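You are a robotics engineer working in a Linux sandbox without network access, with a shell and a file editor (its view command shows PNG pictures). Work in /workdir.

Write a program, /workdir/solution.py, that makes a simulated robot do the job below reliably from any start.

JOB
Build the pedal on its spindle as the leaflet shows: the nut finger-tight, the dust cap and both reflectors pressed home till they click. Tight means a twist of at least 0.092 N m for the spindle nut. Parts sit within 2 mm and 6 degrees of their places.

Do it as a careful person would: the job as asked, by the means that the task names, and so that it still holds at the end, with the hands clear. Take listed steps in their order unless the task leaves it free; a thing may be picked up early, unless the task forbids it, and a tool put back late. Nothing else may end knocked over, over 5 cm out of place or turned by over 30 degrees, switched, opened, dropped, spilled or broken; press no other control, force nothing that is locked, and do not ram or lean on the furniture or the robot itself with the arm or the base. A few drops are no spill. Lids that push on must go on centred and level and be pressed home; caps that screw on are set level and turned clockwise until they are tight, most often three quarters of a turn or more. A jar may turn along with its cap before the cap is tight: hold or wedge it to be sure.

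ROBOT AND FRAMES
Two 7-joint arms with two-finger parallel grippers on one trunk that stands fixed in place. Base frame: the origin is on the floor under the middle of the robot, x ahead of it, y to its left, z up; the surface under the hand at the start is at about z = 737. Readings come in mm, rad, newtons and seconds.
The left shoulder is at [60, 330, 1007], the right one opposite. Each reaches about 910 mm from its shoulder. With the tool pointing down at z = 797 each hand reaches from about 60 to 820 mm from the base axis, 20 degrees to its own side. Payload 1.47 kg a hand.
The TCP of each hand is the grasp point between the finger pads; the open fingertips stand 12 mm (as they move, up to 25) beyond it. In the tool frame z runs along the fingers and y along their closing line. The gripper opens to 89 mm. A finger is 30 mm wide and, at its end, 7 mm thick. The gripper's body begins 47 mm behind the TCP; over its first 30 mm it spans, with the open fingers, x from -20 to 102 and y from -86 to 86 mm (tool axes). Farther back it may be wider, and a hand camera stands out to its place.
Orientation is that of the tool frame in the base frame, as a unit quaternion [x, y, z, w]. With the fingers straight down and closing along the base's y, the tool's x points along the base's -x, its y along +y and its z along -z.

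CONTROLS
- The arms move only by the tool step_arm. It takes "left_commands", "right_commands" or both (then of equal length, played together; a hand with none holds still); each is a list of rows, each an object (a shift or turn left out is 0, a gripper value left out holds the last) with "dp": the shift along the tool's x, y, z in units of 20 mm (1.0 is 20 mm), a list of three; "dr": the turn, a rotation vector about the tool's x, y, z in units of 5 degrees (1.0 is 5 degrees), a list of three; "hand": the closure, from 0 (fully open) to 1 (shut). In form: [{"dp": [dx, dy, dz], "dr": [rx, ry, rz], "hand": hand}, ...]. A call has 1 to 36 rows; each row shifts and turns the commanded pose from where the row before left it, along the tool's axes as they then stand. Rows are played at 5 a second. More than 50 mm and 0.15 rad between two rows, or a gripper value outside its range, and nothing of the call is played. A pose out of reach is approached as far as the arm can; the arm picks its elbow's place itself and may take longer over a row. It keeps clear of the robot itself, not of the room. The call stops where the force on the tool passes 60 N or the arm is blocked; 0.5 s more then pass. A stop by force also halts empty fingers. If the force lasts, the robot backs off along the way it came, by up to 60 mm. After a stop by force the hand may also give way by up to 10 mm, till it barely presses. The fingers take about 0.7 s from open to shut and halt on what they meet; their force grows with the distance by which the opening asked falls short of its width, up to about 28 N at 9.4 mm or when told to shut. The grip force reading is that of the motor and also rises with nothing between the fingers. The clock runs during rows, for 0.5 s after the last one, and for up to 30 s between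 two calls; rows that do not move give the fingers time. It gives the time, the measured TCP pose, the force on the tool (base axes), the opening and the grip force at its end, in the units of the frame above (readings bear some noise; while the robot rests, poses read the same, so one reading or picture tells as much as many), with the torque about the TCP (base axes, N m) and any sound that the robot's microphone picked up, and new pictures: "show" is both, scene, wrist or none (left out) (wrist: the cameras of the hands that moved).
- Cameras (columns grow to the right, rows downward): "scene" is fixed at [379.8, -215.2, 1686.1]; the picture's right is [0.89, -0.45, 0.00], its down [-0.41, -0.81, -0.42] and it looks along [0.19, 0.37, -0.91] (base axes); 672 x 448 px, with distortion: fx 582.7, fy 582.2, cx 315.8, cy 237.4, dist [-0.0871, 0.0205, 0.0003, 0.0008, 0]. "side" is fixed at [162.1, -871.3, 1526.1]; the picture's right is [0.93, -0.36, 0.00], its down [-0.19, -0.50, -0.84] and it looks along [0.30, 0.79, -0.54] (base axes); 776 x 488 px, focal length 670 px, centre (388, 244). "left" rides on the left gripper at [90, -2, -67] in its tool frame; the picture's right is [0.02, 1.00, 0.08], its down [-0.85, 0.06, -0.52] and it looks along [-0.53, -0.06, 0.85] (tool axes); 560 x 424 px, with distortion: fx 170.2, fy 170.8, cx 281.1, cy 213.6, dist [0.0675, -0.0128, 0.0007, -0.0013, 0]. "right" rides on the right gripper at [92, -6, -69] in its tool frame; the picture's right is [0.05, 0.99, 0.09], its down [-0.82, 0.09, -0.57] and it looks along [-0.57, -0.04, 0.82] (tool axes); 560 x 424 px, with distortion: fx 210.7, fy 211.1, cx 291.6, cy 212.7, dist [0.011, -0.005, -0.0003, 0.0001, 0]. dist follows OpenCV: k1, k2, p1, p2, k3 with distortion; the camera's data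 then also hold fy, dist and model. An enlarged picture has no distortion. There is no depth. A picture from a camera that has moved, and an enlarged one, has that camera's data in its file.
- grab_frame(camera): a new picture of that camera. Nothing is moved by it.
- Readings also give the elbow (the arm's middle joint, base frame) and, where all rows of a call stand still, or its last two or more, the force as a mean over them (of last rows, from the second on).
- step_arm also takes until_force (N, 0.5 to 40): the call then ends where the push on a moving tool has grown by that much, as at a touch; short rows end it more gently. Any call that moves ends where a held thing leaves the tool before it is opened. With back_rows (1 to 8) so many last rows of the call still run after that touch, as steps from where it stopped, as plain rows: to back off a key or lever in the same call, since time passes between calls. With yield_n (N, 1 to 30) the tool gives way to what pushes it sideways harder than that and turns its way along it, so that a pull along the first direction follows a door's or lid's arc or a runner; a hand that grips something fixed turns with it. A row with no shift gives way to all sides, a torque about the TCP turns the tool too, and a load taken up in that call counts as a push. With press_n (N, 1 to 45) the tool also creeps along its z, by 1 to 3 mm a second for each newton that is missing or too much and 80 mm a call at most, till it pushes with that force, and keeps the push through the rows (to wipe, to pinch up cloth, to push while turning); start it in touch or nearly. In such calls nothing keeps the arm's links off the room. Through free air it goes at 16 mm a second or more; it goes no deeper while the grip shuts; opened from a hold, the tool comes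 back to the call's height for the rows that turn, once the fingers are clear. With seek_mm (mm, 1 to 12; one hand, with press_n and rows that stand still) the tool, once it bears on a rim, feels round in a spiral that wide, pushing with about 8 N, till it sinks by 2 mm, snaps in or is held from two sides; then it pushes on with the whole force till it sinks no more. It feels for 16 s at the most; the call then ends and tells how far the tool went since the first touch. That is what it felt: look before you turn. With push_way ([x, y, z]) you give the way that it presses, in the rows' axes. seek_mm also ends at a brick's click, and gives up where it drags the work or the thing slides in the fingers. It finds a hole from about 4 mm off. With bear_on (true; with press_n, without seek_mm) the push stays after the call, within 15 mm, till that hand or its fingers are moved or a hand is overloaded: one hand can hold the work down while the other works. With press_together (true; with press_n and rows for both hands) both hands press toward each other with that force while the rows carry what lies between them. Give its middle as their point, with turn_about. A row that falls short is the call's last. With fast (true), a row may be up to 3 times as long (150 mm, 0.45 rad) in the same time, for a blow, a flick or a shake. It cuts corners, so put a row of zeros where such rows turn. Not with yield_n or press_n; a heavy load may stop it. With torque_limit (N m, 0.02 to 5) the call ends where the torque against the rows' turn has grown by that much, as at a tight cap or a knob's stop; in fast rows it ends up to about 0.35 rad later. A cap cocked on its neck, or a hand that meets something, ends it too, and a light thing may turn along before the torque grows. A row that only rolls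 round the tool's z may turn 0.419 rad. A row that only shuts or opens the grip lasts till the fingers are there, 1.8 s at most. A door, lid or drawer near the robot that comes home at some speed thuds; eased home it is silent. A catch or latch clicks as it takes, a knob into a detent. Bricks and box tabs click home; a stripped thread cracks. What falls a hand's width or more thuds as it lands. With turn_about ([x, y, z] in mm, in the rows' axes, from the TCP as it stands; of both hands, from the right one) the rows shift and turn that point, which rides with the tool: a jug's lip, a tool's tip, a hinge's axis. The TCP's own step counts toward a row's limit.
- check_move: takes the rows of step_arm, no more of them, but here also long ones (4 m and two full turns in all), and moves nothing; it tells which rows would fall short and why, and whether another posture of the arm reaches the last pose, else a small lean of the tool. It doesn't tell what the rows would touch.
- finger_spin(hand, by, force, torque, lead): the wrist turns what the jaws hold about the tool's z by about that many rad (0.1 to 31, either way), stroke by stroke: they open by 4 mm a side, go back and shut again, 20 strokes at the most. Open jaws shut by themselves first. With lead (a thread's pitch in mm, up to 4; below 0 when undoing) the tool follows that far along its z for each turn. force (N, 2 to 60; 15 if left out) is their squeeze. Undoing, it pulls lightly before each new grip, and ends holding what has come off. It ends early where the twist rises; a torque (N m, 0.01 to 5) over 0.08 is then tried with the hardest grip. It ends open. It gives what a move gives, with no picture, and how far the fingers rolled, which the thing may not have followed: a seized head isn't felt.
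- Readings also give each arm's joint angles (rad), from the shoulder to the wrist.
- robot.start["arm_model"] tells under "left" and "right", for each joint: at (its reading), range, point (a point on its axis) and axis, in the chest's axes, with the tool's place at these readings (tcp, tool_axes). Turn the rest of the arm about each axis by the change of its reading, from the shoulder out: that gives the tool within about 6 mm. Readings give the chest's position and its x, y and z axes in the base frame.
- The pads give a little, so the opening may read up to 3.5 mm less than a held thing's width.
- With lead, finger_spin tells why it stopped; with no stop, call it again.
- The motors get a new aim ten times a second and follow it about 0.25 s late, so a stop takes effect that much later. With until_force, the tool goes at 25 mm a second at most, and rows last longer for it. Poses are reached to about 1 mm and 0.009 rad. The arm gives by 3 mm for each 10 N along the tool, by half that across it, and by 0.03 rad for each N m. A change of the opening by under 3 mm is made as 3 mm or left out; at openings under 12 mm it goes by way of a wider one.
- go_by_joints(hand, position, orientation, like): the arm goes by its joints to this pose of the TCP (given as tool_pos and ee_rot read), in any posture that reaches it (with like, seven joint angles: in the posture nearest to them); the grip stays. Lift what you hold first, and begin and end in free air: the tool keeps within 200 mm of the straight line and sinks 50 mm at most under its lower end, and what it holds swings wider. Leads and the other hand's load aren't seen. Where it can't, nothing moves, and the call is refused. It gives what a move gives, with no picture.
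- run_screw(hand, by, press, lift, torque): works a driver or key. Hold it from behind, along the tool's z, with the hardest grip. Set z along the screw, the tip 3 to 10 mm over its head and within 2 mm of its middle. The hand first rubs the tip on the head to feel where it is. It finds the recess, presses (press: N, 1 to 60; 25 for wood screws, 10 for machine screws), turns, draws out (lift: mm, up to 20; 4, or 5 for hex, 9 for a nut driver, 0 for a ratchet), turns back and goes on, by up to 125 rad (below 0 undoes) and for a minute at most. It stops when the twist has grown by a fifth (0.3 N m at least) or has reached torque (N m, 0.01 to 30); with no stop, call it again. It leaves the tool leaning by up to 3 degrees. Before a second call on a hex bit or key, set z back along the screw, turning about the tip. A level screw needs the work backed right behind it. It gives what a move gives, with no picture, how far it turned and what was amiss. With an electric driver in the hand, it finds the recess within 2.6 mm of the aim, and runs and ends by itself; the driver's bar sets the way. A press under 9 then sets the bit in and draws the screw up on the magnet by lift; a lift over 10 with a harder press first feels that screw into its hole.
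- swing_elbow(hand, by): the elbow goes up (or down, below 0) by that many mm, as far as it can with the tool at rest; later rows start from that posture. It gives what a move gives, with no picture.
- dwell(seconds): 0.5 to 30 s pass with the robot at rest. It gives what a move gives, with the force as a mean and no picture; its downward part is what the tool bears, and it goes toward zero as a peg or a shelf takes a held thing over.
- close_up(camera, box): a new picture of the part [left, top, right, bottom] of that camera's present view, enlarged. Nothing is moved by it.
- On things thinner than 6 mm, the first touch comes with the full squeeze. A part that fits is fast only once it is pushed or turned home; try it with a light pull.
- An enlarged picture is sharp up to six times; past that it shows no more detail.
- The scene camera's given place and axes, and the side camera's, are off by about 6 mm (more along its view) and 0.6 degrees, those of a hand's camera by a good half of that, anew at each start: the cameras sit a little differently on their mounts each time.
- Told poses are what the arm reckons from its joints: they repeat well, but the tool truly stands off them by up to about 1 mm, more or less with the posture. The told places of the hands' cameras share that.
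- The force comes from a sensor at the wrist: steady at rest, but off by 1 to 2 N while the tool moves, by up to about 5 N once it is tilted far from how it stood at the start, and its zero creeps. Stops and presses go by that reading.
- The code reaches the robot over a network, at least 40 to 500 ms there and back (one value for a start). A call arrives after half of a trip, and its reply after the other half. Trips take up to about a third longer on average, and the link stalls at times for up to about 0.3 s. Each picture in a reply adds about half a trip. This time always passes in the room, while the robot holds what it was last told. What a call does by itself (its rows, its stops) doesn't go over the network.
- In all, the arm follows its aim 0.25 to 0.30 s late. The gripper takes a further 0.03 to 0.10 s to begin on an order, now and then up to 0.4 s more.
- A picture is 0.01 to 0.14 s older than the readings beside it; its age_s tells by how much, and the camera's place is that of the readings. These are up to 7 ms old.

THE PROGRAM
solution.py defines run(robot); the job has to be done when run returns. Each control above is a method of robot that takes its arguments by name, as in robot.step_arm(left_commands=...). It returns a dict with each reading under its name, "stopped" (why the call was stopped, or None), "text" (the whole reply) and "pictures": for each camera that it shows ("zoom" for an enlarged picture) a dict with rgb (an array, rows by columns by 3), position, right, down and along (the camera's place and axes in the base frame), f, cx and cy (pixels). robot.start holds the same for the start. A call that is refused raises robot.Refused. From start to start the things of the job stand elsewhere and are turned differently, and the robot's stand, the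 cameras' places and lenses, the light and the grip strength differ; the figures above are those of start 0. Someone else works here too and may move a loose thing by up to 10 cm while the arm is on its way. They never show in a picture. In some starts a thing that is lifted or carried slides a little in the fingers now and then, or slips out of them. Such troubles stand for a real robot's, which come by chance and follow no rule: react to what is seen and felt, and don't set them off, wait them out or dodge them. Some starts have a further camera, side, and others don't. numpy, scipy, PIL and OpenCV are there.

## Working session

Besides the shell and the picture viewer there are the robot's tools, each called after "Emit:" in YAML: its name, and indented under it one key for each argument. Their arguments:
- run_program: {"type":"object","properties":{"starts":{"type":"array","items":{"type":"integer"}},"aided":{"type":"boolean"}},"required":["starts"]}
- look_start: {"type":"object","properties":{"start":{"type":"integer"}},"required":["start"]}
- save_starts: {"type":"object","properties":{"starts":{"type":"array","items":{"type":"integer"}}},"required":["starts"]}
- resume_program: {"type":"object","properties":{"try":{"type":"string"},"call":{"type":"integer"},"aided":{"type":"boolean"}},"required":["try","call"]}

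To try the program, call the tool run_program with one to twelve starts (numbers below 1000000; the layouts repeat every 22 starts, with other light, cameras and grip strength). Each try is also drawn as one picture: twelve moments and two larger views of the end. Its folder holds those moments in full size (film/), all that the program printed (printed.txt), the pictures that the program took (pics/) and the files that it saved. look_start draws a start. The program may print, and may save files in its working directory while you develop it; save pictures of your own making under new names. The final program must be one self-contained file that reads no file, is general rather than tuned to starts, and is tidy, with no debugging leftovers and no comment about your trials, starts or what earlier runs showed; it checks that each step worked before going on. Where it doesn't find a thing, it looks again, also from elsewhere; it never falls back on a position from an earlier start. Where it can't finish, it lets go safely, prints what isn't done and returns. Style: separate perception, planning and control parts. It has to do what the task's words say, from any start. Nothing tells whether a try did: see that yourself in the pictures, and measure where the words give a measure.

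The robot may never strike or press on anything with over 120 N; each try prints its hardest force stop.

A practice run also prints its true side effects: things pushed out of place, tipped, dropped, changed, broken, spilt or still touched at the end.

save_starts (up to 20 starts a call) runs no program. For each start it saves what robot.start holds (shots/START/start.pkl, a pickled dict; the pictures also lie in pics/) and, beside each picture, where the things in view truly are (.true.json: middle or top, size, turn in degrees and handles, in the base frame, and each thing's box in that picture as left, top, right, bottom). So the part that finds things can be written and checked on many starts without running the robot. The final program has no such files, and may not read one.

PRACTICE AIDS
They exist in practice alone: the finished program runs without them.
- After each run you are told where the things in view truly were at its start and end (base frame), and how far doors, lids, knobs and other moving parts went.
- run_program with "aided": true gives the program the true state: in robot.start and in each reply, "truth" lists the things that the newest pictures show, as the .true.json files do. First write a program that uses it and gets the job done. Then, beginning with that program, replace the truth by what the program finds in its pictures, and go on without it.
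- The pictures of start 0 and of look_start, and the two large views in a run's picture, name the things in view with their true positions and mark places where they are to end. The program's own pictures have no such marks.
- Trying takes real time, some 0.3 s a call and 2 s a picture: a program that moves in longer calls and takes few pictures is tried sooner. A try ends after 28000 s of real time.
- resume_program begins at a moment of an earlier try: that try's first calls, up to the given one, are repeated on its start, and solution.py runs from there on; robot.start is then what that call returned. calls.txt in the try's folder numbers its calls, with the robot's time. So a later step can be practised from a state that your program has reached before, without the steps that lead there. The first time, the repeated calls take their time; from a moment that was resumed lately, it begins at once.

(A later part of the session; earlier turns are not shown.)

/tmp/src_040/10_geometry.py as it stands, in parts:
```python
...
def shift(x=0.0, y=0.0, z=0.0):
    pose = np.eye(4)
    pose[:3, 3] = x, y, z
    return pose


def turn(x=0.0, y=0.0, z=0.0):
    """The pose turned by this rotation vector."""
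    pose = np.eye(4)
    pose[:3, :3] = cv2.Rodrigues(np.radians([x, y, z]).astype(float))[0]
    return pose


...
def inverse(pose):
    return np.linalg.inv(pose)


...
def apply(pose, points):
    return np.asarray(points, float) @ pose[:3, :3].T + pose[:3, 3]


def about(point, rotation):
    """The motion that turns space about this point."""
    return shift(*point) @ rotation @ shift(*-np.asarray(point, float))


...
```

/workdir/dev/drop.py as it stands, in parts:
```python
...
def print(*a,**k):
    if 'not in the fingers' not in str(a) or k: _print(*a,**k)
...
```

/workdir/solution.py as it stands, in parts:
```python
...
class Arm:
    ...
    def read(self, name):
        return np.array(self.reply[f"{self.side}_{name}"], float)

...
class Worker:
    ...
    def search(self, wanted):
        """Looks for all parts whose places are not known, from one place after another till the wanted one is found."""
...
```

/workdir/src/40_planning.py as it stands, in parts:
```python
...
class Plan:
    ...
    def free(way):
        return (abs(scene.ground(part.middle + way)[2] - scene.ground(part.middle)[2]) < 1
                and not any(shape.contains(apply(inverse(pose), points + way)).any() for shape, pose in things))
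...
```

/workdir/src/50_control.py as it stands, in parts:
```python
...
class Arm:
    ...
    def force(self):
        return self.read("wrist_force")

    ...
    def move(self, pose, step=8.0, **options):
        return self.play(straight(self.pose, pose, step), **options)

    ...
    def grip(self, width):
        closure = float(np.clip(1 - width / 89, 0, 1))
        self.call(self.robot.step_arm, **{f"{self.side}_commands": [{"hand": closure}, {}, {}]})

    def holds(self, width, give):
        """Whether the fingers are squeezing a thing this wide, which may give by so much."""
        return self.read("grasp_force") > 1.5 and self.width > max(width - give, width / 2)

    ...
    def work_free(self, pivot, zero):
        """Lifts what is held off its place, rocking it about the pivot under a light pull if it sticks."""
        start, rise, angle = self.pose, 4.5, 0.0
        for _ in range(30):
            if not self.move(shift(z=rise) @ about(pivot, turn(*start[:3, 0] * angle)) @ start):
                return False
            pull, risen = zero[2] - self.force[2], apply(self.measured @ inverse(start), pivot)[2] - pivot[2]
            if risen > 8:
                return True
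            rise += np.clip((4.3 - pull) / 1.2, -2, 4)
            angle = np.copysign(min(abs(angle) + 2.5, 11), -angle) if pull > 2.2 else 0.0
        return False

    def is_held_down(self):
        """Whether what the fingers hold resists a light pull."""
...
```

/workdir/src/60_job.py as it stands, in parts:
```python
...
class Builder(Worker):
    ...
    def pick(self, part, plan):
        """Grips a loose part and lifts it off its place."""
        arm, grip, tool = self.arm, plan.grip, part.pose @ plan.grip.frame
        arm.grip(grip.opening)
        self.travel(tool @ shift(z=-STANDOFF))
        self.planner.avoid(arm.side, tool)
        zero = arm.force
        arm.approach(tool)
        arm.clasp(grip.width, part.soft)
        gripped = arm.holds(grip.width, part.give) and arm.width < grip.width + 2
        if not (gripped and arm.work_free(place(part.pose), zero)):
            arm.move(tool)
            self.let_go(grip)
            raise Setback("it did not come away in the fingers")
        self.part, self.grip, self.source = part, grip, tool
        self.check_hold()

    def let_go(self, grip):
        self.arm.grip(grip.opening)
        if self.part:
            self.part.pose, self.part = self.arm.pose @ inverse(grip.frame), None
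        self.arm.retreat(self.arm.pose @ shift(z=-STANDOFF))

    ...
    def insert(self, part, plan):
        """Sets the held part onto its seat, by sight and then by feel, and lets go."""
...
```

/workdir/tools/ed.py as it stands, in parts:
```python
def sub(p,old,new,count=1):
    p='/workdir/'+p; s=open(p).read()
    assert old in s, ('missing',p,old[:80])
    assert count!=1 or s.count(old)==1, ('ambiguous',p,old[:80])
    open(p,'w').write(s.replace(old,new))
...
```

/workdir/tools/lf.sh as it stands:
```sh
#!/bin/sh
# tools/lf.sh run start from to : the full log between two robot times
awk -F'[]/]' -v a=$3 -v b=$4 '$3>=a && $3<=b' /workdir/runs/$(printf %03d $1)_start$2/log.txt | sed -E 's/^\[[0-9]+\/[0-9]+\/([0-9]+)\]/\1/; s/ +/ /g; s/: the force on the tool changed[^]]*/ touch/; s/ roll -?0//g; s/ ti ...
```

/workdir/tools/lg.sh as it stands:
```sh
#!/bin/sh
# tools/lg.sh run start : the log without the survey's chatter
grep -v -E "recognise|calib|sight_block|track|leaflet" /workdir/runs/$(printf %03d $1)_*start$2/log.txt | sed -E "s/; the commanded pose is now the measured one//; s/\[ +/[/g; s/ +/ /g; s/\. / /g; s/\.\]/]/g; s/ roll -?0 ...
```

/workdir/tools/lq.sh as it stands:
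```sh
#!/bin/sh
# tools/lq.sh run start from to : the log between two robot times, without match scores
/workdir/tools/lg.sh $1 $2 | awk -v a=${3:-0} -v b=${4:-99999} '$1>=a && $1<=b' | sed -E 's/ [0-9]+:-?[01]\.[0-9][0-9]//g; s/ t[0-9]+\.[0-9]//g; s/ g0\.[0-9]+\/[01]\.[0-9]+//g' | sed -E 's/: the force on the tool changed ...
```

```bash
cd /workdir && cp solution_070.bak solution.py && python3 - <<'EOF'
import glob,re,collections
n=0; rows=[]; H=collections.defaultdict(collections.Counter)
for f in sorted(glob.glob('runs/0[4-6]*_start*/log.txt')):
    part=''; L=open(f).read().split('\n')
    for i,l in enumerate(L):
        m=re.search(r'\] loose (.*?) (True|False)',l)
        if m: part=m[1]
        if 'work_free' in l:
            st=re.findall(r' (-?\d+\.\d):(-?\d+)',l)
            if not st: continue
            H[part][int(st[-1][1])]+=1
            if part in('seal','red bearing','green bearing') and (int(st[-1][1])<=-2 or 'False' in l): print(f[5:-8],part,'False'*('False' in l),len(st),' '.join(a+':'+b for a,b in st[-9:]),'|',next((x[x.find('SETB'):][:50] for x in L[i+1:i+8] if 'SETBACK' in x),''))
for k,v in H.items(): print(k,sorted(v.items()))
EOF
```

```text
040_start114 red bearing  3 -3.7:-3 -7.8:-3 -11.6:-2 | 
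040_start138 red bearing  3 -3.9:-3 -7.9:-3 -11.6:-3 | 
040_start139 green bearing  3 -5.2:-4 -7.5:-4 -10.6:-4 | 
041_start149 seal  2 -4.5:-3 -8.1:-3 | 
041_start154 red bearing  3 -3.3:-3 -7.3:-3 -10.3:-2 | 
041_start166 green bearing False 7 0.5:-6 -0.0:-7 -1.0:-3 -2.7:-1 -3.8:-3 -3.9:-6 -6.5:3 | SETBACK it did not come away in the fingers
041_start166 green bearing False 8 0.4:-6 0.0:-8 -1.0:-4 -1.8:0 -3.1:-3 -3.5:-6 -4.4:-6 -7.2:2 | SETBACK it did not come away in the fingers
044_start156 red bearing  2 -3.8:-2 -8.7:-2 | 
044_start173 red bearing  3 -3.1:-2 -7.0:-2 -10.3:-2 | 
047_start186 red bearing  3 -4.4:-3 -7.5:-3 -10.7:-3 | 
047_start187 green bearing  3 -4.5:-1 -6.9:-1 -11.1:-2 | 
047_start191 red bearing  2 -4.8:-4 -8.2:-5 | 
053_start204 red bearing  2 -4.1:-4 -8.4:-4 | 
053_start206 red bearing  3 -3.2:-3 -7.1:-3 -10.4:-3 | 
053_start209 red bearing  3 -3.8:-2 -7.4:-3 -10.7:-2 | 
054_start210 red bearing  3 -3.9:-2 -7.6:-2 -11.0:-2 | 
054_start212 red bearing  2 -4.4:-3 -8.1:-3 | 
054_start213 red bearing  2 -4.1:-3 -8.3:-3 | 
054_start215 seal  3 -4.1:-3 -7.8:-3 -11.3:-3 | 
054_start220 green bearing False 17 -2.3:-3 -3.8:-2 -5.1:-6 -5.1:-5 -5.7:-1 -6.3:-5 -6.4:-6 -7.0:0 -10.3:0 | SETBACK it did not come away in the fingers
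054_start220 green bearing  3 -3.5:-3 -7.7:-3 -11.0:-4 | 
054_start222 green bearing  11 -0.6:-5 -0.4:-3 -2.0:-4 -2.3:-4 -4.5:-2 -6.5:-5 -6.6:-6 -7.6:-3 -8.5:-5 | SETBACK the green bearing is not in the fingers
054_start223 green bearing False 12 -1.7:-5 -1.7:-4 -2.5:-1 -3.4:-6 -3.4:-3 -4.4:-2 -5.0:-6 -5.1:-4 -8.3:2 | SETBACK it did not come away in the fingers
058_start200 seal  3 -3.8:-3 -7.6:-3 -11.6:-3 | SETBACK the seal is not in the fingers
058_start206 red bearing  3 -3.9:-4 -7.4:-4 -10.6:-4 | 
058_start209 seal  3 -3.9:-2 -7.1:-2 -9.9:-2 | SETBACK the seal is not in the fingers
058_start209 seal  3 -4.5:-2 -7.6:-2 -11.2:-2 | 
058_start209 red bearing  3 -3.2:-3 -6.8:-3 -10.3:-3 | SETBACK the red bearing is not in the fingers
058_start214 red bearing  3 -3.0:-2 -7.6:-2 -10.3:-3 | 
058_start217 seal  3 -3.8:-2 -7.2:-2 -10.5:-2 | SETBACK the seal is not in the fingers
059_start200 seal  2 -4.3:-1 -8.2:-2 | 
059_start200 red bearing  3 -3.5:-3 -6.9:-3 -10.9:-3 | SETBACK the red bearing is not in the fingers
059_start201 seal  3 -3.7:-3 -7.2:-3 -10.6:-3 | SETBACK the seal is not in the fingers
059_start205 seal  3 -3.7:-2 -6.8:-3 -10.4:-2 | 
059_start205 red bearing  3 -3.6:-3 -7.2:-3 -10.4:-3 | SETBACK the red bearing is not in the fingers
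059_start210 seal  3 -3.8:-2 -7.0:-2 -10.6:-2 | SETBACK the seal is not in the fingers
059_start210 seal  2 -4.6:-2 -8.2:-2 | 
059_start210 red bearing  3 -3.6:-3 -7.4:-3 -11.3:-3 | SETBACK the red bearing is not in the fingers
060_start204 red bearing  3 -4.6:-1 -7.7:-1 -11.1:-2 | 
060_start207 green bearing  3 -2.1:-2 -6.1:-2 -9.4:-2 | 
060_start212 green bearing  3 -3.2:-2 -7.7:-2 -10.4:-3 | 
060_start221 seal  3 -3.8:-2 -7.2:-2 -10.6:-2 | 
064_start224 green bearing  15 -3.3:-1 -3.3:-3 -3.2:-6 -4.3:-4 -5.2:-2 -6.3:-5 -6.2:-3 -7.0:-3 -8.7:-2 | SETBACK the green bearing is not in the fingers
064_start226 red bearing  3 -3.6:-3 -6.9:-3 -9.9:-3 | 
064_start227 green bearing  3 -4.2:-2 -7.2:-2 -11.4:-2 | 
064_start229 green bearing  3 -3.6:-4 -6.7:-4 -10.2:-5 | 
066_start240 red bearing  2 -3.9:-3 -8.4:-3 | 
066_start242 red bearing  3 -4.6:-1 -7.4:-1 -10.8:-2 | 
066_start244 seal  2 -4.3:-2 -8.0:-3 | 
066_start244 green bearing  11 -2.8:-4 -3.4:-7 -3.8:-6 -4.6:-6 -5.6:-7 -5.8:-7 -7.1:-6 -6.5:-8 -7.7:-5 | SETBACK it has turned in the fingers
066_start248 seal  3 -3.8:-3 -7.8:-4 -11.1:-4 | 
069_start196 seal  3 -3.6:-3 -7.0:-3 -10.4:-3 | 
069_start196 red bearing  3 -3.7:-3 -7.7:-3 -10.7:-3 | 
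069_start218 red bearing  3 -3.7:-3 -7.0:-2 -11.0:-2 | 
069_start244 seal  3 -4.8:-3 -7.9:-3 -11.0:-3 | 
069_start253 red bearing  3 -3.1:-3 -7.9:-3 -11.0:-3 | 
069_start254 red bearing  3 -1.9:-4 -6.5:-3 -11.4:-3 | SETBACK it has turned in the fingers
seal [(-4, 1), (-3, 7), (-2, 8), (-1, 36), (0, 102)]
red bearing [(-5, 1), (-4, 2), (-3, 15), (-2, 9), (-1, 49), (0, 65)]
body [(-6, 1), (-5, 2), (-4, 1), (-3, 5), (-2, 32), (-1, 84), (0, 9), (1, 1)]
green bearing [(-5, 3), (-4, 2), (-3, 1), (-2, 4), (-1, 39), (0, 71), (2, 3), (3, 2)]
nut [(-4, 1), (-3, 9), (-2, 7), (-1, 14), (0, 86)]
dust cap [(-5, 1), (-4, 1), (-3, 4), (-2, 22), (-1, 36), (0, 63)]
first reflector [(-4, 1), (-3, 4), (-2, 1), (-1, 16), (0, 105)]
second reflector [(-5, 1), (-3, 2), (-2, 6), (-1, 14), (0, 111)]
```

```bash
cd /workdir && cmp solution.py solution_070.bak; cat dev/t_green.py | head -40; python3 - <<'EOF'
import glob,re
for f in sorted(glob.glob('runs/0[4-6]*_start*/log.txt')):
    part=''; L=open(f).read().split('\n'); plan=''
    for i,l in enumerate(L):
        m=re.search(r'\] loose (.*?) (True|False)',l)
        if m: part=m[1]
        if '] transfer' in l and 'pick' in l: plan=re.sub(r' +',' ',re.search(r'(left|right)',l)[1][0]+' '+re.search(r'lean -?\d+',l)[0]+' '+l[l.find('foot'):])
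        if 'work_free' in l:
            st=re.findall(r' (-?\d+\.\d):(-?\d+)',l)
            if len(st)>4: print(f[5:-8].replace('_start','/'),part[:5],plan,'False'*('False' in l),len(st),'stuck till',st[-3][0],st[-2][0],st[-1][0])
EOF
```

```text
np.set_printoptions(precision=1, suppress=True, linewidth=220)
def run(robot):
    arm=Arm(robot,'right'); axis=np.array(AXIS)
    arm.grip(10.2)
    tool=placed(arm.pose,axis+[0,0,24.8+3])
    arm.move(shift(z=25)@tool); arm.move(tool,4)
    zero=arm.force; z0=tool[2,3]; out=[]
    def show(t): out.append(f"{t}:{z0-arm.measured[2,3]:.1f}{arm.force-zero}{'S' if arm.reply['stopped'] else ''}")
    def load(F):
        for _ in range(20):
            l=arm.force-zero
            if l[2]>F: break
            arm.move(shift(*np.clip(0.25*l[:2],-2,2),-min(3.5,max(F-l[2],1.8)))@arm.pose)
        show('load')
    def wig(name,vs):
        base=arm.pose; pv=axis+place(base)-place(arm.measured)
        for v in vs:
            arm.move(about(pv,turn(*v))@base); show(name)
    x,y=tool[:3,0],tool[:3,1]
    load(34)
    for m in MODES:
        if m=='twist': wig(m,[UP*15,-UP*15,UP*0])
        if m=='roll': wig(m,[x*4,-x*4,x*0])
        if m=='pitch': wig(m,[y*4,-y*4,y*0])
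        load(34)
    print('\n'.join(out))
040/114 green l lean 5 foot [ 6.71 -0. 20.74]  7 stuck till -2.4 -5.3 -8.5
040/134 green r lean 5 foot [-0.3 0. 20.81]  12 stuck till -1.5 -3.2 -10.4
040/135 green r lean -5 foot [-6.72 -0. 20.65]  11 stuck till -1.0 -1.0 -10.9
041/147 green l lean -0 foot [ 7. -0. 20.88]  15 stuck till -1.2 -7.2 -10.2
041/149 green r lean -0 foot [ 7. -0. 20.78]  15 stuck till -2.8 -4.7 -9.6
041/154 green r lean -0 foot [ 0. 0. 20.88]  14 stuck till -0.1 -3.2 -10.7
041/158 green r lean -0 foot [ 0. -0. 20.75]  14 stuck till -4.3 -7.5 -10.7
041/166 green l lean -0 foot [ 0. -0. 20.86] False 7 stuck till -3.8 -3.9 -6.5
041/166 green l lean -0 foot [ 0. -0. 20.86] False 8 stuck till -3.5 -4.4 -7.2
041/166 green l lean -0 foot [ 7. -0. 20.86]  5 stuck till -2.2 -5.7 -8.8
041/176 green r lean -0 foot [-7. 0. 20.87]  14 stuck till -3.4 -5.4 -9.1
044/156 green l lean 5 foot [ 6.7 -0. 20.82]  16 stuck till -0.8 -2.4 -10.7
044/157 green r lean -5 foot [ 7.28 -0. 20.64]  12 stuck till -1.6 -6.9 -10.6
047/188 green l lean -0 foot [ 0. -0. 20.86]  12 stuck till -3.4 -7.3 -10.0
047/190 green r lean -0 foot [ 0. -0. 20.63]  12 stuck till -5.0 -5.3 -10.0
047/190 green r lean -0 foot [ 0. 0. 20.63]  10 stuck till -4.5 -6.6 -9.9
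047/191 green r lean -0 foot [ 0. -0. 20.88]  18 stuck till -3.1 -6.7 -8.8
047/193 green r lean -0 foot [ 7. -0. 20.78]  14 stuck till -1.6 -2.9 -10.4
047/198 green r lean -0 foot [-7. -0. 20.88]  15 stuck till -3.3 -7.5 -10.8
053/193 green r lean -0 foot [ 7. -0. 20.77]  13 stuck till -3.9 -6.5 -10.0
053/200 green l lean 5 foot [ 6.7 -0. 20.82]  14 stuck till -1.9 -7.7 -8.4
053/201 green r lean -0 foot [ 0. -0. 20.65]  15 stuck till -1.9 -4.2 -8.9
053/202 green r lean 5 foot [ 6.71 -0. 20.74]  15 stuck till -1.6 -2.6 -8.1
054/210 green l lean -0 foot [ 0. -0. 20.86]  11 stuck till -0.8 -0.5 -9.9
054/212 green r lean -0 foot [ 0. -0. 20.63]  10 stuck till -5.2 -7.9 -11.5
054/213 green l lean 5 foot [-0.3 0. 20.86]  13 stuck till -2.4 -6.3 -10.2
054/215 green r lean -0 foot [ 0. -0. 20.77]  16 stuck till -2.1 -2.1 -8.4
054/220 green r lean 5 foot [ 6.7 -0. 20.86] False 17 stuck till -6.4 -7.0 -10.3
054/222 green r lean 5 foot [-0.3 0. 20.83]  11 stuck till -6.6 -7.6 -8.5
054/223 green r lean -0 foot [ 0. -0. 20.65] False 12 stuck till -5.0 -5.1 -8.3
054/223 green r lean 5 foot [ 6.72 -0. 20.63]  6 stuck till -0.3 -4.3 -11.3
060/202 green l lean 5 foot [ 6.71 -0. 20.74]  14 stuck till -7.0 -7.2 -9.0
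060/212 green r lean -0 foot [ 0. -0. 20.63]  12 stuck till -2.7 -7.4 -9.9
060/215 green r lean 5 foot [-0.29 0. 20.77]  17 stuck till -1.9 -8.0 -10.4
064/224 green l lean 5 foot [ 6.71 -0. 20.74]  15 stuck till -6.2 -7.0 -8.7
066/240 green r lean -0 foot [ 7. -0. 20.78]  12 stuck till -1.5 -4.4 -8.4
066/242 green r lean -0 foot [-7. -0. 20.88]  13 stuck till -0.9 -7.0 -10.0
066/244 green l lean 10 foot [-7.59 -0. 20.77]  11 stuck till -7.1 -6.5 -7.7
066/245 green r lean -0 foot [ 7. -0. 20.66]  11 stuck till -2.7 -3.0 -8.7
066/246 green l lean 5 foot [ 6.71 -0. 20.74]  12 stuck till -4.0 -5.1 -9.0
069/196 green r lean -0 foot [ 7. -0. 20.78]  15 stuck till -2.4 -4.0 -8.4
069/218 green r lean 5 foot [-0.29 -0. 20.77]  22 stuck till -2.7 -6.2 -10.0
069/219 green l lean -0 foot [ 0. -0. 20.78]  22 stuck till -1.4 -3.8 -8.6
069/244 green l lean 5 foot [ 6.7 -0. 20.81]  13 stuck till -3.2 -5.9 -10.1
069/254 green l lean -0 foot [ 0. -0. 20.84]  13 stuck till -2.2 -7.1 -10.8
069/256 green r lean -0 foot [ 0. -0. 20.62]  15 stuck till -1.9 -7.0 -11.1
069/257 green l lean 5 foot [-7.3 0. 20.86]  14 stuck till -2.1 -7.0 -10.0
```

```bash
cd /workdir && python3 - <<'EOF'
import sys; sys.path.insert(0,'/workdir/tools')
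from ed import *
sub(C,'''        """Lifts what is held off its place, rocking it about the pivot under a light pull if it sticks."""
        start, rise, angle = self.pose, 4.5, 0.0
        for _ in range(30):
            if not self.move(shift(z=rise) @ about(pivot, turn(*start[:3, 0] * angle)) @ start):
                return False
            pull, risen = zero[2] - self.force[2], apply(self.measured @ inverse(start), pivot)[2] - pivot[2]
            if risen > 8:
                return True
''','''        """Lifts what is held off its place, rocking it about the pivot under a light pull if it sticks.

        Returns whether it came free. If it still pulls once the hand has risen, the pads have only crept up it.
        """
        start, rise, angle = self.pose, 4.5, 0.0
        for _ in range(30):
            going = self.move(shift(z=rise) @ about(pivot, turn(*start[:3, 0] * angle)) @ start)
            pull, risen = zero[2] - self.force[2], apply(self.measured @ inverse(start), pivot)[2] - pivot[2]
            if not going or pull > 3.5 and risen > 6:
                return False
            if risen > 12:
                return True
''')
sub(J,'''            arm.move(tool)
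            self.let_go(grip)
''','''            if arm.holds(grip.width, part.give):
                arm.move(tool)
            self.let_go(grip)
''')
import glob,re
for f in sorted(glob.glob('runs/0[4-6]*_start*/log.txt')):
    for l in open(f):
        if 'work_free True' in l:
            st=[(-float(a),-int(b)) for a,b in re.findall(r' (-?\d+\.\d):(-?\d+)',l)]
            if any(r>5.7 and p-st[-1][1]>=3 for r,p in st): print(f,l[-90:].strip())
EOF
grep -n "def route" -A32 src/40_planning.py; grep -n "work_free" dev/log.py | cut -c1-200; tools/build.sh dev/log.py
```

```text
118:def route(room, shoulder, start, end, opening, load, twist):
119-    """The corners of a way to the end: straight if that is clear, else up, across and down."""
120-    tools = np.array(sweep(shoulder, start, end, twist, 8))
121-    lift = room.lift(shoulder, tools, opening, TRAVEL, load)
122-    if length((place(end) - place(start))[:2]) > 110:  # far enough to meet something that has been moved
123-        lowest = carried(tools, np.vstack([*hand_points(round(opening)), *load]))[..., 2].min(1)
124-        lift = np.maximum(lift, room.table + 110 - lowest)
125-    if lift.max() <= 0:
126-        return [end]
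127-    height = (tools[:, 2, 3] + lift).max() + 2
128-    return [shift(z=max(height - pose[2, 3], 3)) @ pose for pose in (start, end) if pose[2, 3] < height] + [end]
129-
130-
131-def viewpoints(room, shoulder, tool, opening, load):
132-    """Two poses above this one and side by side, from which its camera sees what the fingers are to meet."""
133-    sideways = unit(tool[:3, 1] * [1, 1, 0])
134-    options = []
135-    for back, middle, half in itertools.product((30, 0, 60), (0, -30, 30, -60, 60), (40, 28)):
136-        offsets = back * np.cross(sideways, UP) + np.outer(middle + np.linspace(-half, half, 9), sideways)
137-        tools = np.array([shift(*offset) @ tool for offset in offsets])
138-        rise = max(30, room.lift(shoulder, tools, opening, TRAVEL, load).max() + 1)
139-        pair = shift(z=rise) @ tools[[0, -1]]
140-        stretch = length(posture(shoulder, pair)[0] - shoulder).max()
141-        options.append((half - rise - abs(back - 30) - 1.5 * abs(middle) - 20 * max(stretch - 640, 0), pair))
142-    return best_of(options)[1]
143-
144-
145-def overview(x, y, table):
146-    """The pose from which a hand's camera looks down on the table round this place."""
147-    return shift(x, y, table + 420) @ turn(z=180) @ DOWN @ turn(y=25) @ shift(*-EYE)
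148-
149-
150-def parking(shoulder):
76:for _k in('press','work_free','is_held_down'): _wrap(Arm,_k,_pa(_k),_pb)
2465 solution.py
```

Emit:
run_program:
  starts: [268,266,222,224,244,166,220,223,202,42]

```text
start 268: the program ran to its end; ended at 1333 s after 838 calls; force stops 0; side effects: none; picture: runs/073_start268/film.png
truly, at the start (base frame, mm): pedal seal middle [573.0, 102.0, 755.0], turned 98.0 degrees; red sealed bearing middle [642.0, 99.0, 756.0], turned 65.0 degrees; pedal body middle [800.0, 175.0, 774.0], turned -92.0 degrees; green sealed bearing middle [559.0, -178.0, 757.0], turned 89.0 degrees; spindle nut middle [648.0, -135.0, 750.0], turned -100.0 degrees; dust cap middle [644.0, 140.0, 756.0], turned 137.0 degrees; pedal reflector middle [730.0, -159.0, 771.0], turned 82.0 degrees; pedal reflector middle [716.0, -207.0, 771.0], turned 113.0 degrees; spindle block middle [619.0, -41.0, 810.0], turned -93.0 degrees; pedal board middle [647.0, -42.0, 747.0], turned -93.0 degrees
truly, at the end (base frame, mm): pedal seal middle [620.0, -41.0, 786.0], turned 93.0 degrees; red sealed bearing middle [620.0, -41.0, 791.0], turned 39.0 degrees; pedal body middle [620.0, -42.0, 825.0], turned -93.0 degrees; green sealed bearing middle [620.0, -42.0, 861.0], turned 60.0 degrees; spindle nut middle [620.0, -42.0, 869.0], turned 144.0 degrees; dust cap middle [620.0, -42.0, 869.0], turned 94.0 degrees; pedal reflector middle [618.0, -82.0, 827.0], turned 85.0 degrees; pedal reflector middle [623.0, -1.0, 828.0], turned 88.0 degrees
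seal: fitted
red bearing: fitted
body: fitted
green bearing: it did not come away in the fingers
green bearing: fitted
nut: fitted
dust cap: fitted
first reflector: fitted
second reflector: fitted
real 2132 cpu 182 views 123 elbow 373.1

start 266: the program ran to its end; ended at 1396 s after 910 calls; force stops 0; side effects: none; picture: runs/073_start266/film.png
truly, at the start (base frame, mm): pedal seal middle [673.0, 143.0, 758.0], turned 71.0 degrees; red sealed bearing middle [606.0, 143.0, 759.0], turned -91.0 degrees; pedal body middle [616.0, 237.0, 777.0], turned -144.0 degrees; green sealed bearing middle [603.0, -141.0, 760.0], turned 87.0 degrees; spindle nut middle [518.0, 87.0, 741.0], turned 93.0 degrees; dust cap middle [516.0, 159.0, 747.0], turned 60.0 degrees; pedal reflector middle [754.0, -125.0, 774.0], turned 80.0 degrees; pedal reflector middle [759.0, -168.0, 774.0], turned 72.0 degrees; spindle block middle [659.0, 1.0, 814.0], turned -91.0 degrees
truly, at the end (base frame, mm): pedal seal middle [664.0, 3.0, 790.0], turned 72.0 degrees; red sealed bearing middle [663.0, 3.0, 795.0], turned -126.0 degrees; pedal body middle [663.0, 3.0, 829.0], turned 89.0 degrees; green sealed bearing middle [663.0, 3.0, 866.0], turned 67.0 degrees; spindle nut middle [663.0, 3.0, 874.0], turned 111.0 degrees; dust cap middle [663.0, 3.0, 875.0], turned 45.0 degrees; pedal reflector middle [664.0, 44.0, 832.0], turned 89.0 degrees; pedal reflector middle [663.0, -38.0, 832.0], turned 89.0 degrees
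seal: fitted
red bearing: fitted
body: fitted
green bearing: fitted
nut: fitted
dust cap: fitted
first reflector: fitted
second reflector: fitted
real 2207 cpu 179 views 113 elbow 455.9

start 222: the program ran to its end; ended at 1331 s after 933 calls; force stops 0; side effects: none; picture: runs/073_start222/film.png
truly, at the start (base frame, mm): pedal seal middle [673.0, 143.0, 758.0], turned 71.0 degrees; red sealed bearing middle [606.0, 143.0, 759.0], turned -91.0 degrees; pedal body middle [616.0, 237.0, 777.0], turned -144.0 degrees; green sealed bearing middle [603.0, -141.0, 760.0], turned 87.0 degrees; spindle nut middle [518.0, 87.0, 741.0], turned 93.0 degrees; dust cap middle [516.0, 159.0, 747.0], turned 60.0 degrees; pedal reflector middle [754.0, -125.0, 774.0], turned 80.0 degrees; pedal reflector middle [759.0, -168.0, 774.0], turned 72.0 degrees; spindle block middle [659.0, 1.0, 814.0], turned -91.0 degrees; pedal board middle [688.0, 0.0, 750.0], turned -91.0 degrees
truly, at the end (base frame, mm): pedal seal middle [661.0, 1.0, 790.0], turned 61.0 degrees; red sealed bearing middle [662.0, 2.0, 795.0], turned -102.0 degrees; pedal body middle [662.0, 1.0, 829.0], turned 90.0 degrees; green sealed bearing middle [662.0, 2.0, 866.0], turned 82.0 degrees; spindle nut middle [661.0, 1.0, 874.0], turned 110.0 degrees; dust cap middle [662.0, 2.0, 875.0], turned 35.0 degrees; pedal reflector middle [662.0, 43.0, 832.0], turned 92.0 degrees; pedal reflector middle [661.0, -40.0, 833.0], turned 88.0 degrees
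seal: fitted
red bearing: fitted
body: fitted
green bearing: it has turned in the fingers
green bearing: fitted
nut: fitted
dust cap: fitted
first reflector: fitted
second reflector: fitted
real 2218 cpu 169 views 108 elbow 480.1

start 224: the program ran to its end; ended at 1381 s after 974 calls; force stops 0; side effects: none; picture: runs/073_start224/film.png
truly, at the start (base frame, mm): pedal seal middle [573.0, 102.0, 755.0], turned 98.0 degrees; red sealed bearing middle [642.0, 99.0, 756.0], turned 65.0 degrees; pedal body middle [786.0, 149.0, 774.0], turned -96.0 degrees; green sealed bearing middle [559.0, -178.0, 757.0], turned 89.0 degrees; spindle nut middle [648.0, -135.0, 750.0], turned -100.0 degrees; dust cap middle [644.0, 140.0, 756.0], turned 137.0 degrees; pedal reflector middle [730.0, -159.0, 771.0], turned 82.0 degrees; pedal reflector middle [716.0, -207.0, 771.0], turned 113.0 degrees; spindle block middle [619.0, -41.0, 810.0], turned -93.0 degrees; pedal board middle [647.0, -42.0, 747.0], turned -93.0 degrees
truly, at the end (base frame, mm): pedal seal middle [624.0, -40.0, 786.0], turned 96.0 degrees; red sealed bearing middle [624.0, -40.0, 791.0], turned 56.0 degrees; pedal body middle [624.0, -40.0, 825.0], turned -92.0 degrees; green sealed bearing middle [624.0, -40.0, 861.0], turned 52.0 degrees; spindle nut middle [624.0, -40.0, 869.0], turned 148.0 degrees; dust cap middle [624.0, -40.0, 870.0], turned 126.0 degrees; pedal reflector middle [622.0, -80.0, 828.0], turned 86.0 degrees; pedal reflector middle [625.0, 0.0, 828.0], turned 89.0 degrees
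seal: fitted
red bearing: fitted
body: fitted
green bearing: fitted
nut: fitted
dust cap: fitted
first reflector: fitted
second reflector: fitted
real 2345 cpu 171 views 114 elbow 427.1

start 244: the program ran to its end; ended at 1471 s after 1019 calls; force stops 0; side effects: none; picture: runs/073_start244/film.png
truly, at the start (base frame, mm): pedal seal middle [673.0, 142.0, 758.0], turned 71.0 degrees; red sealed bearing middle [606.0, 143.0, 759.0], turned -91.0 degrees; pedal body middle [616.0, 237.0, 777.0], turned -144.0 degrees; green sealed bearing middle [603.0, -141.0, 760.0], turned 87.0 degrees; spindle nut middle [518.0, 87.0, 741.0], turned 93.0 degrees; dust cap middle [516.0, 159.0, 747.0], turned 60.0 degrees; pedal reflector middle [754.0, -126.0, 774.0], turned 80.0 degrees; pedal reflector middle [759.0, -168.0, 774.0], turned 72.0 degrees; spindle block middle [659.0, 0.0, 814.0], turned -91.0 degrees
truly, at the end (base frame, mm): pedal seal middle [662.0, 2.0, 790.0], turned 60.0 degrees; red sealed bearing middle [662.0, 2.0, 795.0], turned -120.0 degrees; pedal body middle [662.0, 2.0, 829.0], turned 87.0 degrees; green sealed bearing middle [662.0, 2.0, 866.0], turned 78.0 degrees; spindle nut middle [662.0, 2.0, 874.0], turned 103.0 degrees; dust cap middle [662.0, 2.0, 875.0], turned 47.0 degrees; pedal reflector middle [664.0, 43.0, 832.0], turned 89.0 degrees; pedal reflector middle [660.0, -39.0, 833.0], turned 86.0 degrees
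seal: fitted
red bearing: fitted
body: fitted
green bearing: fitted
nut: fitted
dust cap: fitted
first reflector: fitted
second reflector: fitted
real 2445 cpu 161 views 105 elbow 403.0

start 166: the program ran to its end; ended at 1143 s after 778 calls; force stops 0; side effects: none; picture: runs/073_start166/film.png
truly, at the start (base frame, mm): pedal seal middle [600.0, 175.0, 755.0], turned -101.0 degrees; red sealed bearing middle [666.0, 163.0, 756.0], turned -83.0 degrees; pedal body middle [757.0, 168.0, 786.0], turned 48.0 degrees; green sealed bearing middle [547.0, -107.0, 757.0], turned -116.0 degrees; spindle nut middle [699.0, 119.0, 750.0], turned -111.0 degrees; dust cap middle [628.0, -154.0, 756.0], turned -167.0 degrees; pedal reflector middle [696.0, -95.0, 771.0], turned 96.0 degrees; pedal reflector middle [688.0, -146.0, 771.0], turned -91.0 degrees; spindle block middle [627.0, 24.0, 811.0], turned -101.0 degrees
truly, at the end (base frame, mm): pedal seal middle [628.0, 25.0, 787.0], turned -89.0 degrees; red sealed bearing middle [628.0, 25.0, 792.0], turned -57.0 degrees; pedal body middle [628.0, 25.0, 827.0], turned 81.0 degrees; green sealed bearing middle [628.0, 25.0, 864.0], turned -102.0 degrees; spindle nut middle [628.0, 25.0, 872.0], turned 153.0 degrees; dust cap middle [628.0, 25.0, 873.0], turned -165.0 degrees; pedal reflector middle [622.0, -16.0, 830.0], turned 79.0 degrees; pedal reflector middle [635.0, 66.0, 830.0], turned -98.0 degrees
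seal: fitted
red bearing: fitted
body: fitted
green bearing: fitted
nut: fitted
dust cap: fitted
first reflector: fitted
second reflector: fitted
real 1967 cpu 160 views 107 elbow 434.0

start 220: the program ran to its end; ended at 1332 s after 929 calls; force stops 0; side effects: none; picture: runs/073_start220/film.png
truly, at the start (base frame, mm): pedal seal middle [530.0, 157.0, 759.0], turned 93.0 degrees; red sealed bearing middle [603.0, 165.0, 760.0], turned 95.0 degrees; pedal body middle [427.0, 2.0, 753.0], turned -89.0 degrees; green sealed bearing middle [560.0, -131.0, 761.0], turned 94.0 degrees; spindle nut middle [530.0, -115.0, 754.0], turned -59.0 degrees; dust cap middle [640.0, 265.0, 748.0], turned -144.0 degrees; pedal reflector middle [696.0, -73.0, 775.0], turned 80.0 degrees; pedal reflector middle [741.0, -105.0, 775.0], turned -92.0 degrees; spindle block middle [600.0, 19.0, 815.0], turned -84.0 degrees; pedal board middle [630.0, 22.0, 750.0], turned -84.0 degrees
truly, at the end (base frame, mm): pedal seal middle [603.0, 19.0, 791.0], turned 81.0 degrees; red sealed bearing middle [603.0, 19.0, 796.0], turned 99.0 degrees; pedal body middle [603.0, 19.0, 831.0], turned 94.0 degrees; green sealed bearing middle [603.0, 20.0, 868.0], turned 150.0 degrees; spindle nut middle [603.0, 19.0, 877.0], turned -25.0 degrees; dust cap middle [603.0, 20.0, 877.0], turned -174.0 degrees; pedal reflector middle [599.0, 61.0, 834.0], turned 97.0 degrees; pedal reflector middle [606.0, -22.0, 834.0], turned -87.0 degrees
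seal: fitted
red bearing: fitted
body: fitted
green bearing: fitted
nut: fitted
dust cap: fitted
first reflector: the first reflector is not in the fingers
first reflector: the first reflector is not in the fingers
first reflector: fitted
second reflector: fitted
real 2176 cpu 173 views 120 elbow 421.9

start 223: the program ran to its end; ended at 1816 s after 1211 calls; force stops 0; side effects: none; picture: runs/073_start223/film.png
truly, at the start (base frame, mm): pedal seal middle [550.0, 58.0, 757.0], turned 87.0 degrees; red sealed bearing middle [616.0, 65.0, 758.0], turned -98.0 degrees; pedal body middle [475.0, 119.0, 774.0], turned 155.0 degrees; green sealed bearing middle [586.0, -210.0, 758.0], turned -65.0 degrees; spindle nut middle [674.0, 19.0, 752.0], turned -121.0 degrees; dust cap middle [721.0, -54.0, 757.0], turned -51.0 degrees; pedal reflector middle [723.0, -135.0, 772.0], turned 88.0 degrees; pedal reflector middle [750.0, -214.0, 772.0], turned 86.0 degrees; spindle block middle [619.0, -69.0, 809.0], turned -82.0 degrees; pedal board middle [647.0, -66.0, 748.0], turned -82.0 degrees
truly, at the end (base frame, mm): pedal seal middle [622.0, -67.0, 787.0], turned 71.0 degrees; red sealed bearing middle [622.0, -67.0, 791.0], turned -57.0 degrees; pedal body middle [622.0, -67.0, 824.0], turned -82.0 degrees; green sealed bearing middle [622.0, -67.0, 859.0], turned 23.0 degrees; spindle nut middle [622.0, -67.0, 867.0], turned 98.0 degrees; dust cap middle [622.0, -67.0, 867.0], turned -58.0 degrees; pedal reflector middle [627.0, -105.0, 827.0], turned 96.0 degrees; pedal reflector middle [617.0, -28.0, 827.0], turned 100.0 degrees
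seal: fitted
red bearing: fitted
body: fitted
green bearing: it has turned in the fingers
green bearing: fitted
nut: fitted
dust cap: fitted
first reflector: it did not go on
first reflector: it did not go on
first reflector: fitted
second reflector: fitted
real 3537 cpu 228 views 158 elbow 367.1

start 202: the program ran to its end; ended at 2097 s after 1100 calls; force stops 0; side effects: none; picture: runs/073_start202/film.png
truly, at the start (base frame, mm): pedal seal middle [573.0, 102.0, 755.0], turned 98.0 degrees; red sealed bearing middle [642.0, 99.0, 756.0], turned 65.0 degrees; pedal body middle [789.0, 153.0, 774.0], turned -97.0 degrees; green sealed bearing middle [559.0, -178.0, 757.0], turned 89.0 degrees; spindle nut middle [648.0, -135.0, 750.0], turned -100.0 degrees; dust cap middle [644.0, 140.0, 756.0], turned 137.0 degrees; pedal reflector middle [730.0, -159.0, 771.0], turned 82.0 degrees; pedal reflector middle [716.0, -207.0, 771.0], turned 113.0 degrees; spindle block middle [619.0, -41.0, 810.0], turned -93.0 degrees; pedal board middle [647.0, -42.0, 747.0], turned -93.0 degrees
truly, at the end (base frame, mm): pedal seal middle [621.0, -40.0, 786.0], turned 43.0 degrees; red sealed bearing middle [621.0, -40.0, 791.0], turned 57.0 degrees; pedal body middle [621.0, -40.0, 825.0], turned -92.0 degrees; green sealed bearing middle [621.0, -40.0, 861.0], turned 100.0 degrees; spindle nut middle [621.0, -40.0, 869.0], turned 139.0 degrees; dust cap middle [621.0, -40.0, 869.0], turned 70.0 degrees; pedal reflector middle [620.0, -80.0, 828.0], turned 88.0 degrees; pedal reflector middle [622.0, 0.0, 828.0], turned 88.0 degrees
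seal: fitted
red bearing: fitted
body: the body is not in the fingers
body: the body is not in the fingers
body: fitted
green bearing: fitted
nut: it has turned in the fingers
nut: it has turned in the fingers
nut: fitted
dust cap: it could not be taken from where it was last seen
dust cap: the dust cap is not in the fingers
dust cap: fitted
first reflector: fitted
second reflector: fitted
real 3154 cpu 278 views 168 elbow 364.9

start 42: the program ran to its end; ended at 1556 s after 937 calls; force stops 0; side effects: none; picture: runs/073_start42/film.png
truly, at the start (base frame, mm): pedal seal middle [693.0, 99.0, 755.0], turned 98.0 degrees; red sealed bearing middle [623.0, 103.0, 756.0], turned 69.0 degrees; pedal body middle [731.0, 189.0, 774.0], turned -107.0 degrees; green sealed bearing middle [608.0, -177.0, 757.0], turned -99.0 degrees; spindle nut middle [733.0, 76.0, 750.0], turned -92.0 degrees; dust cap middle [655.0, -262.0, 744.0], turned -150.0 degrees; pedal reflector middle [745.0, -144.0, 771.0], turned 94.0 degrees; pedal reflector middle [768.0, -165.0, 771.0], turned 96.0 degrees; spindle block middle [669.0, -40.0, 810.0], turned -93.0 degrees; pedal board middle [698.0, -42.0, 747.0], turned -93.0 degrees
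truly, at the end (base frame, mm): pedal seal middle [669.0, -38.0, 786.0], turned 17.0 degrees; red sealed bearing middle [669.0, -38.0, 791.0], turned 99.0 degrees; pedal body middle [669.0, -38.0, 825.0], turned 86.0 degrees; green sealed bearing middle [669.0, -38.0, 861.0], turned -94.0 degrees; spindle nut middle [669.0, -38.0, 869.0], turned 40.0 degrees; dust cap middle [669.0, -38.0, 870.0], turned -135.0 degrees; pedal reflector middle [672.0, 2.0, 828.0], turned 86.0 degrees; pedal reflector middle [667.0, -79.0, 828.0], turned 86.0 degrees
seal: fitted
red bearing: fitted
body: the spindle did not show where it was
body: fitted
green bearing: fitted
nut: fitted
dust cap: fitted
first reflector: fitted
second reflector: fitted
real 2441 cpu 177 views 116 elbow 418.0
```

```bash
cd /workdir && python3 - <<'EOF'
import glob,re
for f in sorted(glob.glob('runs/073_start*/log.txt')):
    part=''
    for l in open(f):
        m=re.search(r'\] loose (.*?) (True|False)',l)
        if m: part=m[1]
        if 'work_free' in l:
            st=re.findall(r' (-?\d+\.\d):(-?\d+)',l)
            if len(st)>5 or 'False' in l: print(f[14:-8],part[:5],'False'*('False' in l),len(st),' '.join(a+':'+b for a,b in st[-8:]))
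EOF
```

```text
166 green  19 -0.0:-3 -0.5:-4 -0.6:-6 -1.6:0 -6.1:-1 -8.4:-1 -11.7:0 -15.8:-1
202 body  6 -3.3:-2 -6.3:-2 -7.9:-2 -10.2:-2 -11.7:-2 -13.8:-2
202 body  6 -2.8:-2 -5.1:-2 -7.2:-2 -9.5:-2 -11.4:-2 -12.9:-2
202 green  15 -1.3:-6 -0.9:-2 -1.4:-6 -1.7:-3 -1.3:-6 -1.1:-5 -3.5:2 -14.1:0
220 green  12 -0.8:-5 -0.2:-2 -0.6:-4 -0.9:-4 -0.6:-3 -1.6:-6 -1.9:1 -13.3:0
222 green  16 -2.6:-5 -2.5:-6 -2.8:-2 -2.9:-6 -4.9:0 -8.1:0 -11.1:-1 -14.3:-1
223 green  17 -1.7:-5 -1.7:-5 -1.7:-6 -1.3:0 -1.8:-7 -1.9:-7 -1.1:-2 -13.6:0
224 green  11 -1.1:-4 -1.1:-2 -1.5:-4 -1.4:-7 -1.8:-4 -1.9:2 -6.2:0 -12.8:0
244 green  13 -1.4:-4 -2.6:-4 -2.1:-5 -2.8:-2 -2.5:-7 -2.4:-4 -2.8:-4 -13.4:0
266 green  15 -1.8:-5 -0.8:-5 -0.4:-5 -0.9:-4 -2.9:0 -6.2:-1 -9.9:-1 -13.1:0
268 green False 7 0.3:-5 0.2:-6 -0.7:-3 -1.8:-2 -2.3:-4 -4.4:0 -6.2:-4
268 green  8 -0.1:-6 -0.1:-6 -0.9:-6 -1.5:-4 -3.5:-4 -5.1:0 -8.9:-1 -12.2:-1
42 green  16 -1.9:-6 -1.7:-6 -2.1:-2 -2.3:-7 -2.2:-5 -1.3:-4 -2.6:1 -13.7:0
```

```bash
cd /workdir && rm -rf src_073.bak && cp -r src src_073.bak; tools/lq.sh 73 223 | grep -n "SETBACK\|fitted" | cut -c1-80; W=170 tools/lf.sh 73 223 0 99999 | awk '/transfer first reflector/{f=1} f' | head -48
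```

```text
83:616 SETBACK it has turned in the fingers
192:1311 SETBACK it did not go on
234:1494 SETBACK it did not go on
1104 transfer first reflector right cost 3.4 w 4 pick [ 755. -212. 812.] face 176 lean 10 end [619. -28. 879.] face -172 lean 10 h 13.1 foot [-14.58 0. 62.97]
1116 loose first reflector True [ 751.2 -211.79 770.68] [ 751.2 -211.79 746.38] yaw 86.5 table 735.2 v88:0.83 v89:0.88 =0.83 t0.2 
1116 transfer first reflector right cost 3.4 w 4 pick [ 755. -212. 811.] face 177 lean 10 end [619. -27. 878.] face -172 lean 10 h 13.1 foot [-14.58 0. 62.97]
1124 clasp 4.3 4.7 G 26.1
1128 work_free True -15.0:0 w 4.7
1128 transfer first reflector right cost 1.7 w 4 end [619. -27. 878.] face -172 lean 10 h 13.1 foot [-14.58 0. 62.97]
1140 fixture True [620.61 -66.92 747.29] yaw 7.5 body [0. 0. 0.] yaw 90.1 v90:0.65 v91:0.81 =0.81 t0.2 v90:0.79 v91:0.81 =0.80 t0.1 g0.928/0.929
1140 held d(tool) [-0.31 -0.46 -0.16] rot [-1.83 -0.26 7.25] v92:0.58 v92:0.78
1145 held d(tool) [-0.3 -0.27 -0.23] rot [ 0.19 0.01 -0.18] v93:0.71
1151 press [9. 5. 1.8] 2.8 2.7:2 2.7:5>1.6 2.8:6 2.8:1>2.2 w 4.7
1155 press [6. 4. 1.8] 0.1 0.0:2 0.1:5(-1,-1) 0.0:0 w 4.7
1159 press [6. 4. 1.8] -0.1 0.0:2 -0.1:5(-1,-1)>1.6 -0.1:0>2.5 w 4.7
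1163 press [6. 4. 1.8] 0.0 0.0:3 0.0:5(-1,-1) 0.0:1>2.2 w 4.7
1172 fixture True [620.78 -67.18 747.35] yaw 7.5 body [0. 0. 0.] yaw 86.0 v94:0.73 v95:0.81 =0.82 t0.2 v94:0.78 v95:0.76 =0.72 t0.2 g0.928/0.929
1172 held d(tool) [-0.1 0.19 0.03] rot [-0.04 -0.33 -0.52] v96:0.73
1178 held d(tool) [ 0.05 -0.25 0.02] rot [ 0.32 0.07 -0.03] v97:0.68
1185 press [9. 5. 1.8] 5.2 5.0:1 5.1:3 5.2:6(-1,-1) 5.1:3 w 4.7
1190 press [6. 4. 1.8] 0.0 -0.2:1(0,-1) -0.1:4(-1,-1) 0.0:6(-1,0) -0.1:0 w 4.7
1194 press [6. 4. 1.8] -0.3 -0.4:1 -0.4:3 -0.3:6(-1,-1) -0.4:-2(1,0) w 4.7
1198 press [6. 4. 1.8] 0.2 -0.2:2 0.2:4(-1,0) 0.2:1 w 4.7
1201 press [33.7 8. 4. ] 0.0 0.0:4(-1,-1) 0.0:9(-2,-2) -0.2:0(0,-1) w 4.7
1207 fixture True [620.61 -67.08 747.22] yaw 7.5 body [0. 0. 0.] yaw 81.1 v98:0.81 v99:0.67 =0.81 t0.1 v98:0.76 v99:0.78 =0.72 t0.2 g0.931/0.929
1207 held d(tool) [-0.24 0.15 -0.06] rot [-0.05 -0.38 -0.44] v100:0.67
1214 held d(tool) [ 0.14 -0.19 0.01] rot [0.31 0.27 0.04] v101:0.71
1220 press [9. 5. 1.8] 3.1 3.0:3 3.1:5 3.0:1(1,0) w 4.7
1224 press [6. 4. 1.8] 0.0 -0.2:2 0.0:4(-1,-1) -0.1:0 w 4.7
1228 press [6. 4. 1.8] 0.1 -0.1:2 0.1:4(-1,-1) -0.2:0>2.2 w 4.7
1233 press [6. 4. 1.8] -0.3 -0.2:1(-1,0) -0.1:3 -0.3:5(-1,-1)>1.6 -0.1:-1(0,-1)>2.4 w 4.7
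1242 fixture True [620.66 -67.31 746.93] yaw 7.4 body [0. 0. 0.] yaw 78.0 v102:0.91 v103:0.81 =0.83 t0.3 v102:0.79 v103:0.48 =0.75 t0.2 g0.931/0.929
1242 held d(tool) [-0.12 0.3 -0.04] rot [-0.24 -0.13 -0.26] v104:0.75
1248 held d(tool) [ 0.08 -0.26 0.04] rot [ 0.27 0.04 -0.15] v105:0.67
1256 press [9. 5. 1.8] 5.4 4.9:1 5.2:3(-1,0) 5.3:4(-1,0) 5.4:7(-1,0) 5.4:1 w 4.7
1261 press [6. 4. 1.8] 0.0 -0.1:2(-1,0) 0.0:3 0.0:6(-2,0) -0.2:0 w 4.7
1265 press [6. 4. 1.8] 0.3 0.1:2(0,1) 0.2:4(-1,0) 0.3:6 0.1:0(1,0) w 4.7
1269 press [6. 4. 1.8] -0.1 -0.2:2(-1,0) -0.1:4(-1,0) -0.2:0 w 4.7
1272 press [33.3 8. 4. ] 0.2 0.1:4(-1,-1) 0.2:9(-3,-1) 0.0:0(0,-1) w 4.7
1277 lowG 25.7 4.7
1279 fixture True [621. -67.14 747.48] yaw 7.5 body [0. 0. 0.] yaw 79.1 v106:0.91 v107:0.83 =0.82 t0.1 v106:0.77 v107:0.74 =0.77 t0.2 g0.926/0.929
1279 held d(tool) [-0.27 0.25 -0.1 ] rot [-0.24 -0.3 -0.03] v108:0.73
1284 held d(tool) [ 0.07 -0.22 0.1 ] rot [ 0.24 -0.19 0.02] v109:0.65
1292 press [9. 5. 1.8] 5.0 4.9:2(0,1) 5.0:5 5.0:6 5.0:3 w 4.7
1297 press [6. 4. 1.8] 0.3 0.2:2 0.3:4(-1,-1) 0.3:6(-1,-1) 0.2:0 w 4.7
1301 press [6. 4. 1.8] 0.5 0.4:2(-1,0) 0.5:4(-2,-1) 0.6:0(-1,-1) w 4.7
1304 press [6. 4. 1.8] 0.4 0.3:1 0.4:4(-2,-1) 0.4:0(0,-1) w 4.7
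1309 press [32.6 8. 4. ] 0.5 0.2:5(-2,-1) 0.3:6(-1,-1) 0.5:9(-2,-1) 0.4:-3(0,-1) w 4.7
1311 SETBACK it did not go on
1311 transfer first reflector right cost 3.8 w 4 end [627. -29. 879.] face -178 lean 11 h 13.1 foot [-15.57 -0.76 62.57]
1316 fixture True [620.9 -67.07 747.25] yaw 7.5 body [0. 0. 0.] yaw 81.2 v110:0.84 v111:0.90 =0.86 t0.3 v110:0.77 v111:0.77 =0.75 t0.2 g0.930/0.929
```

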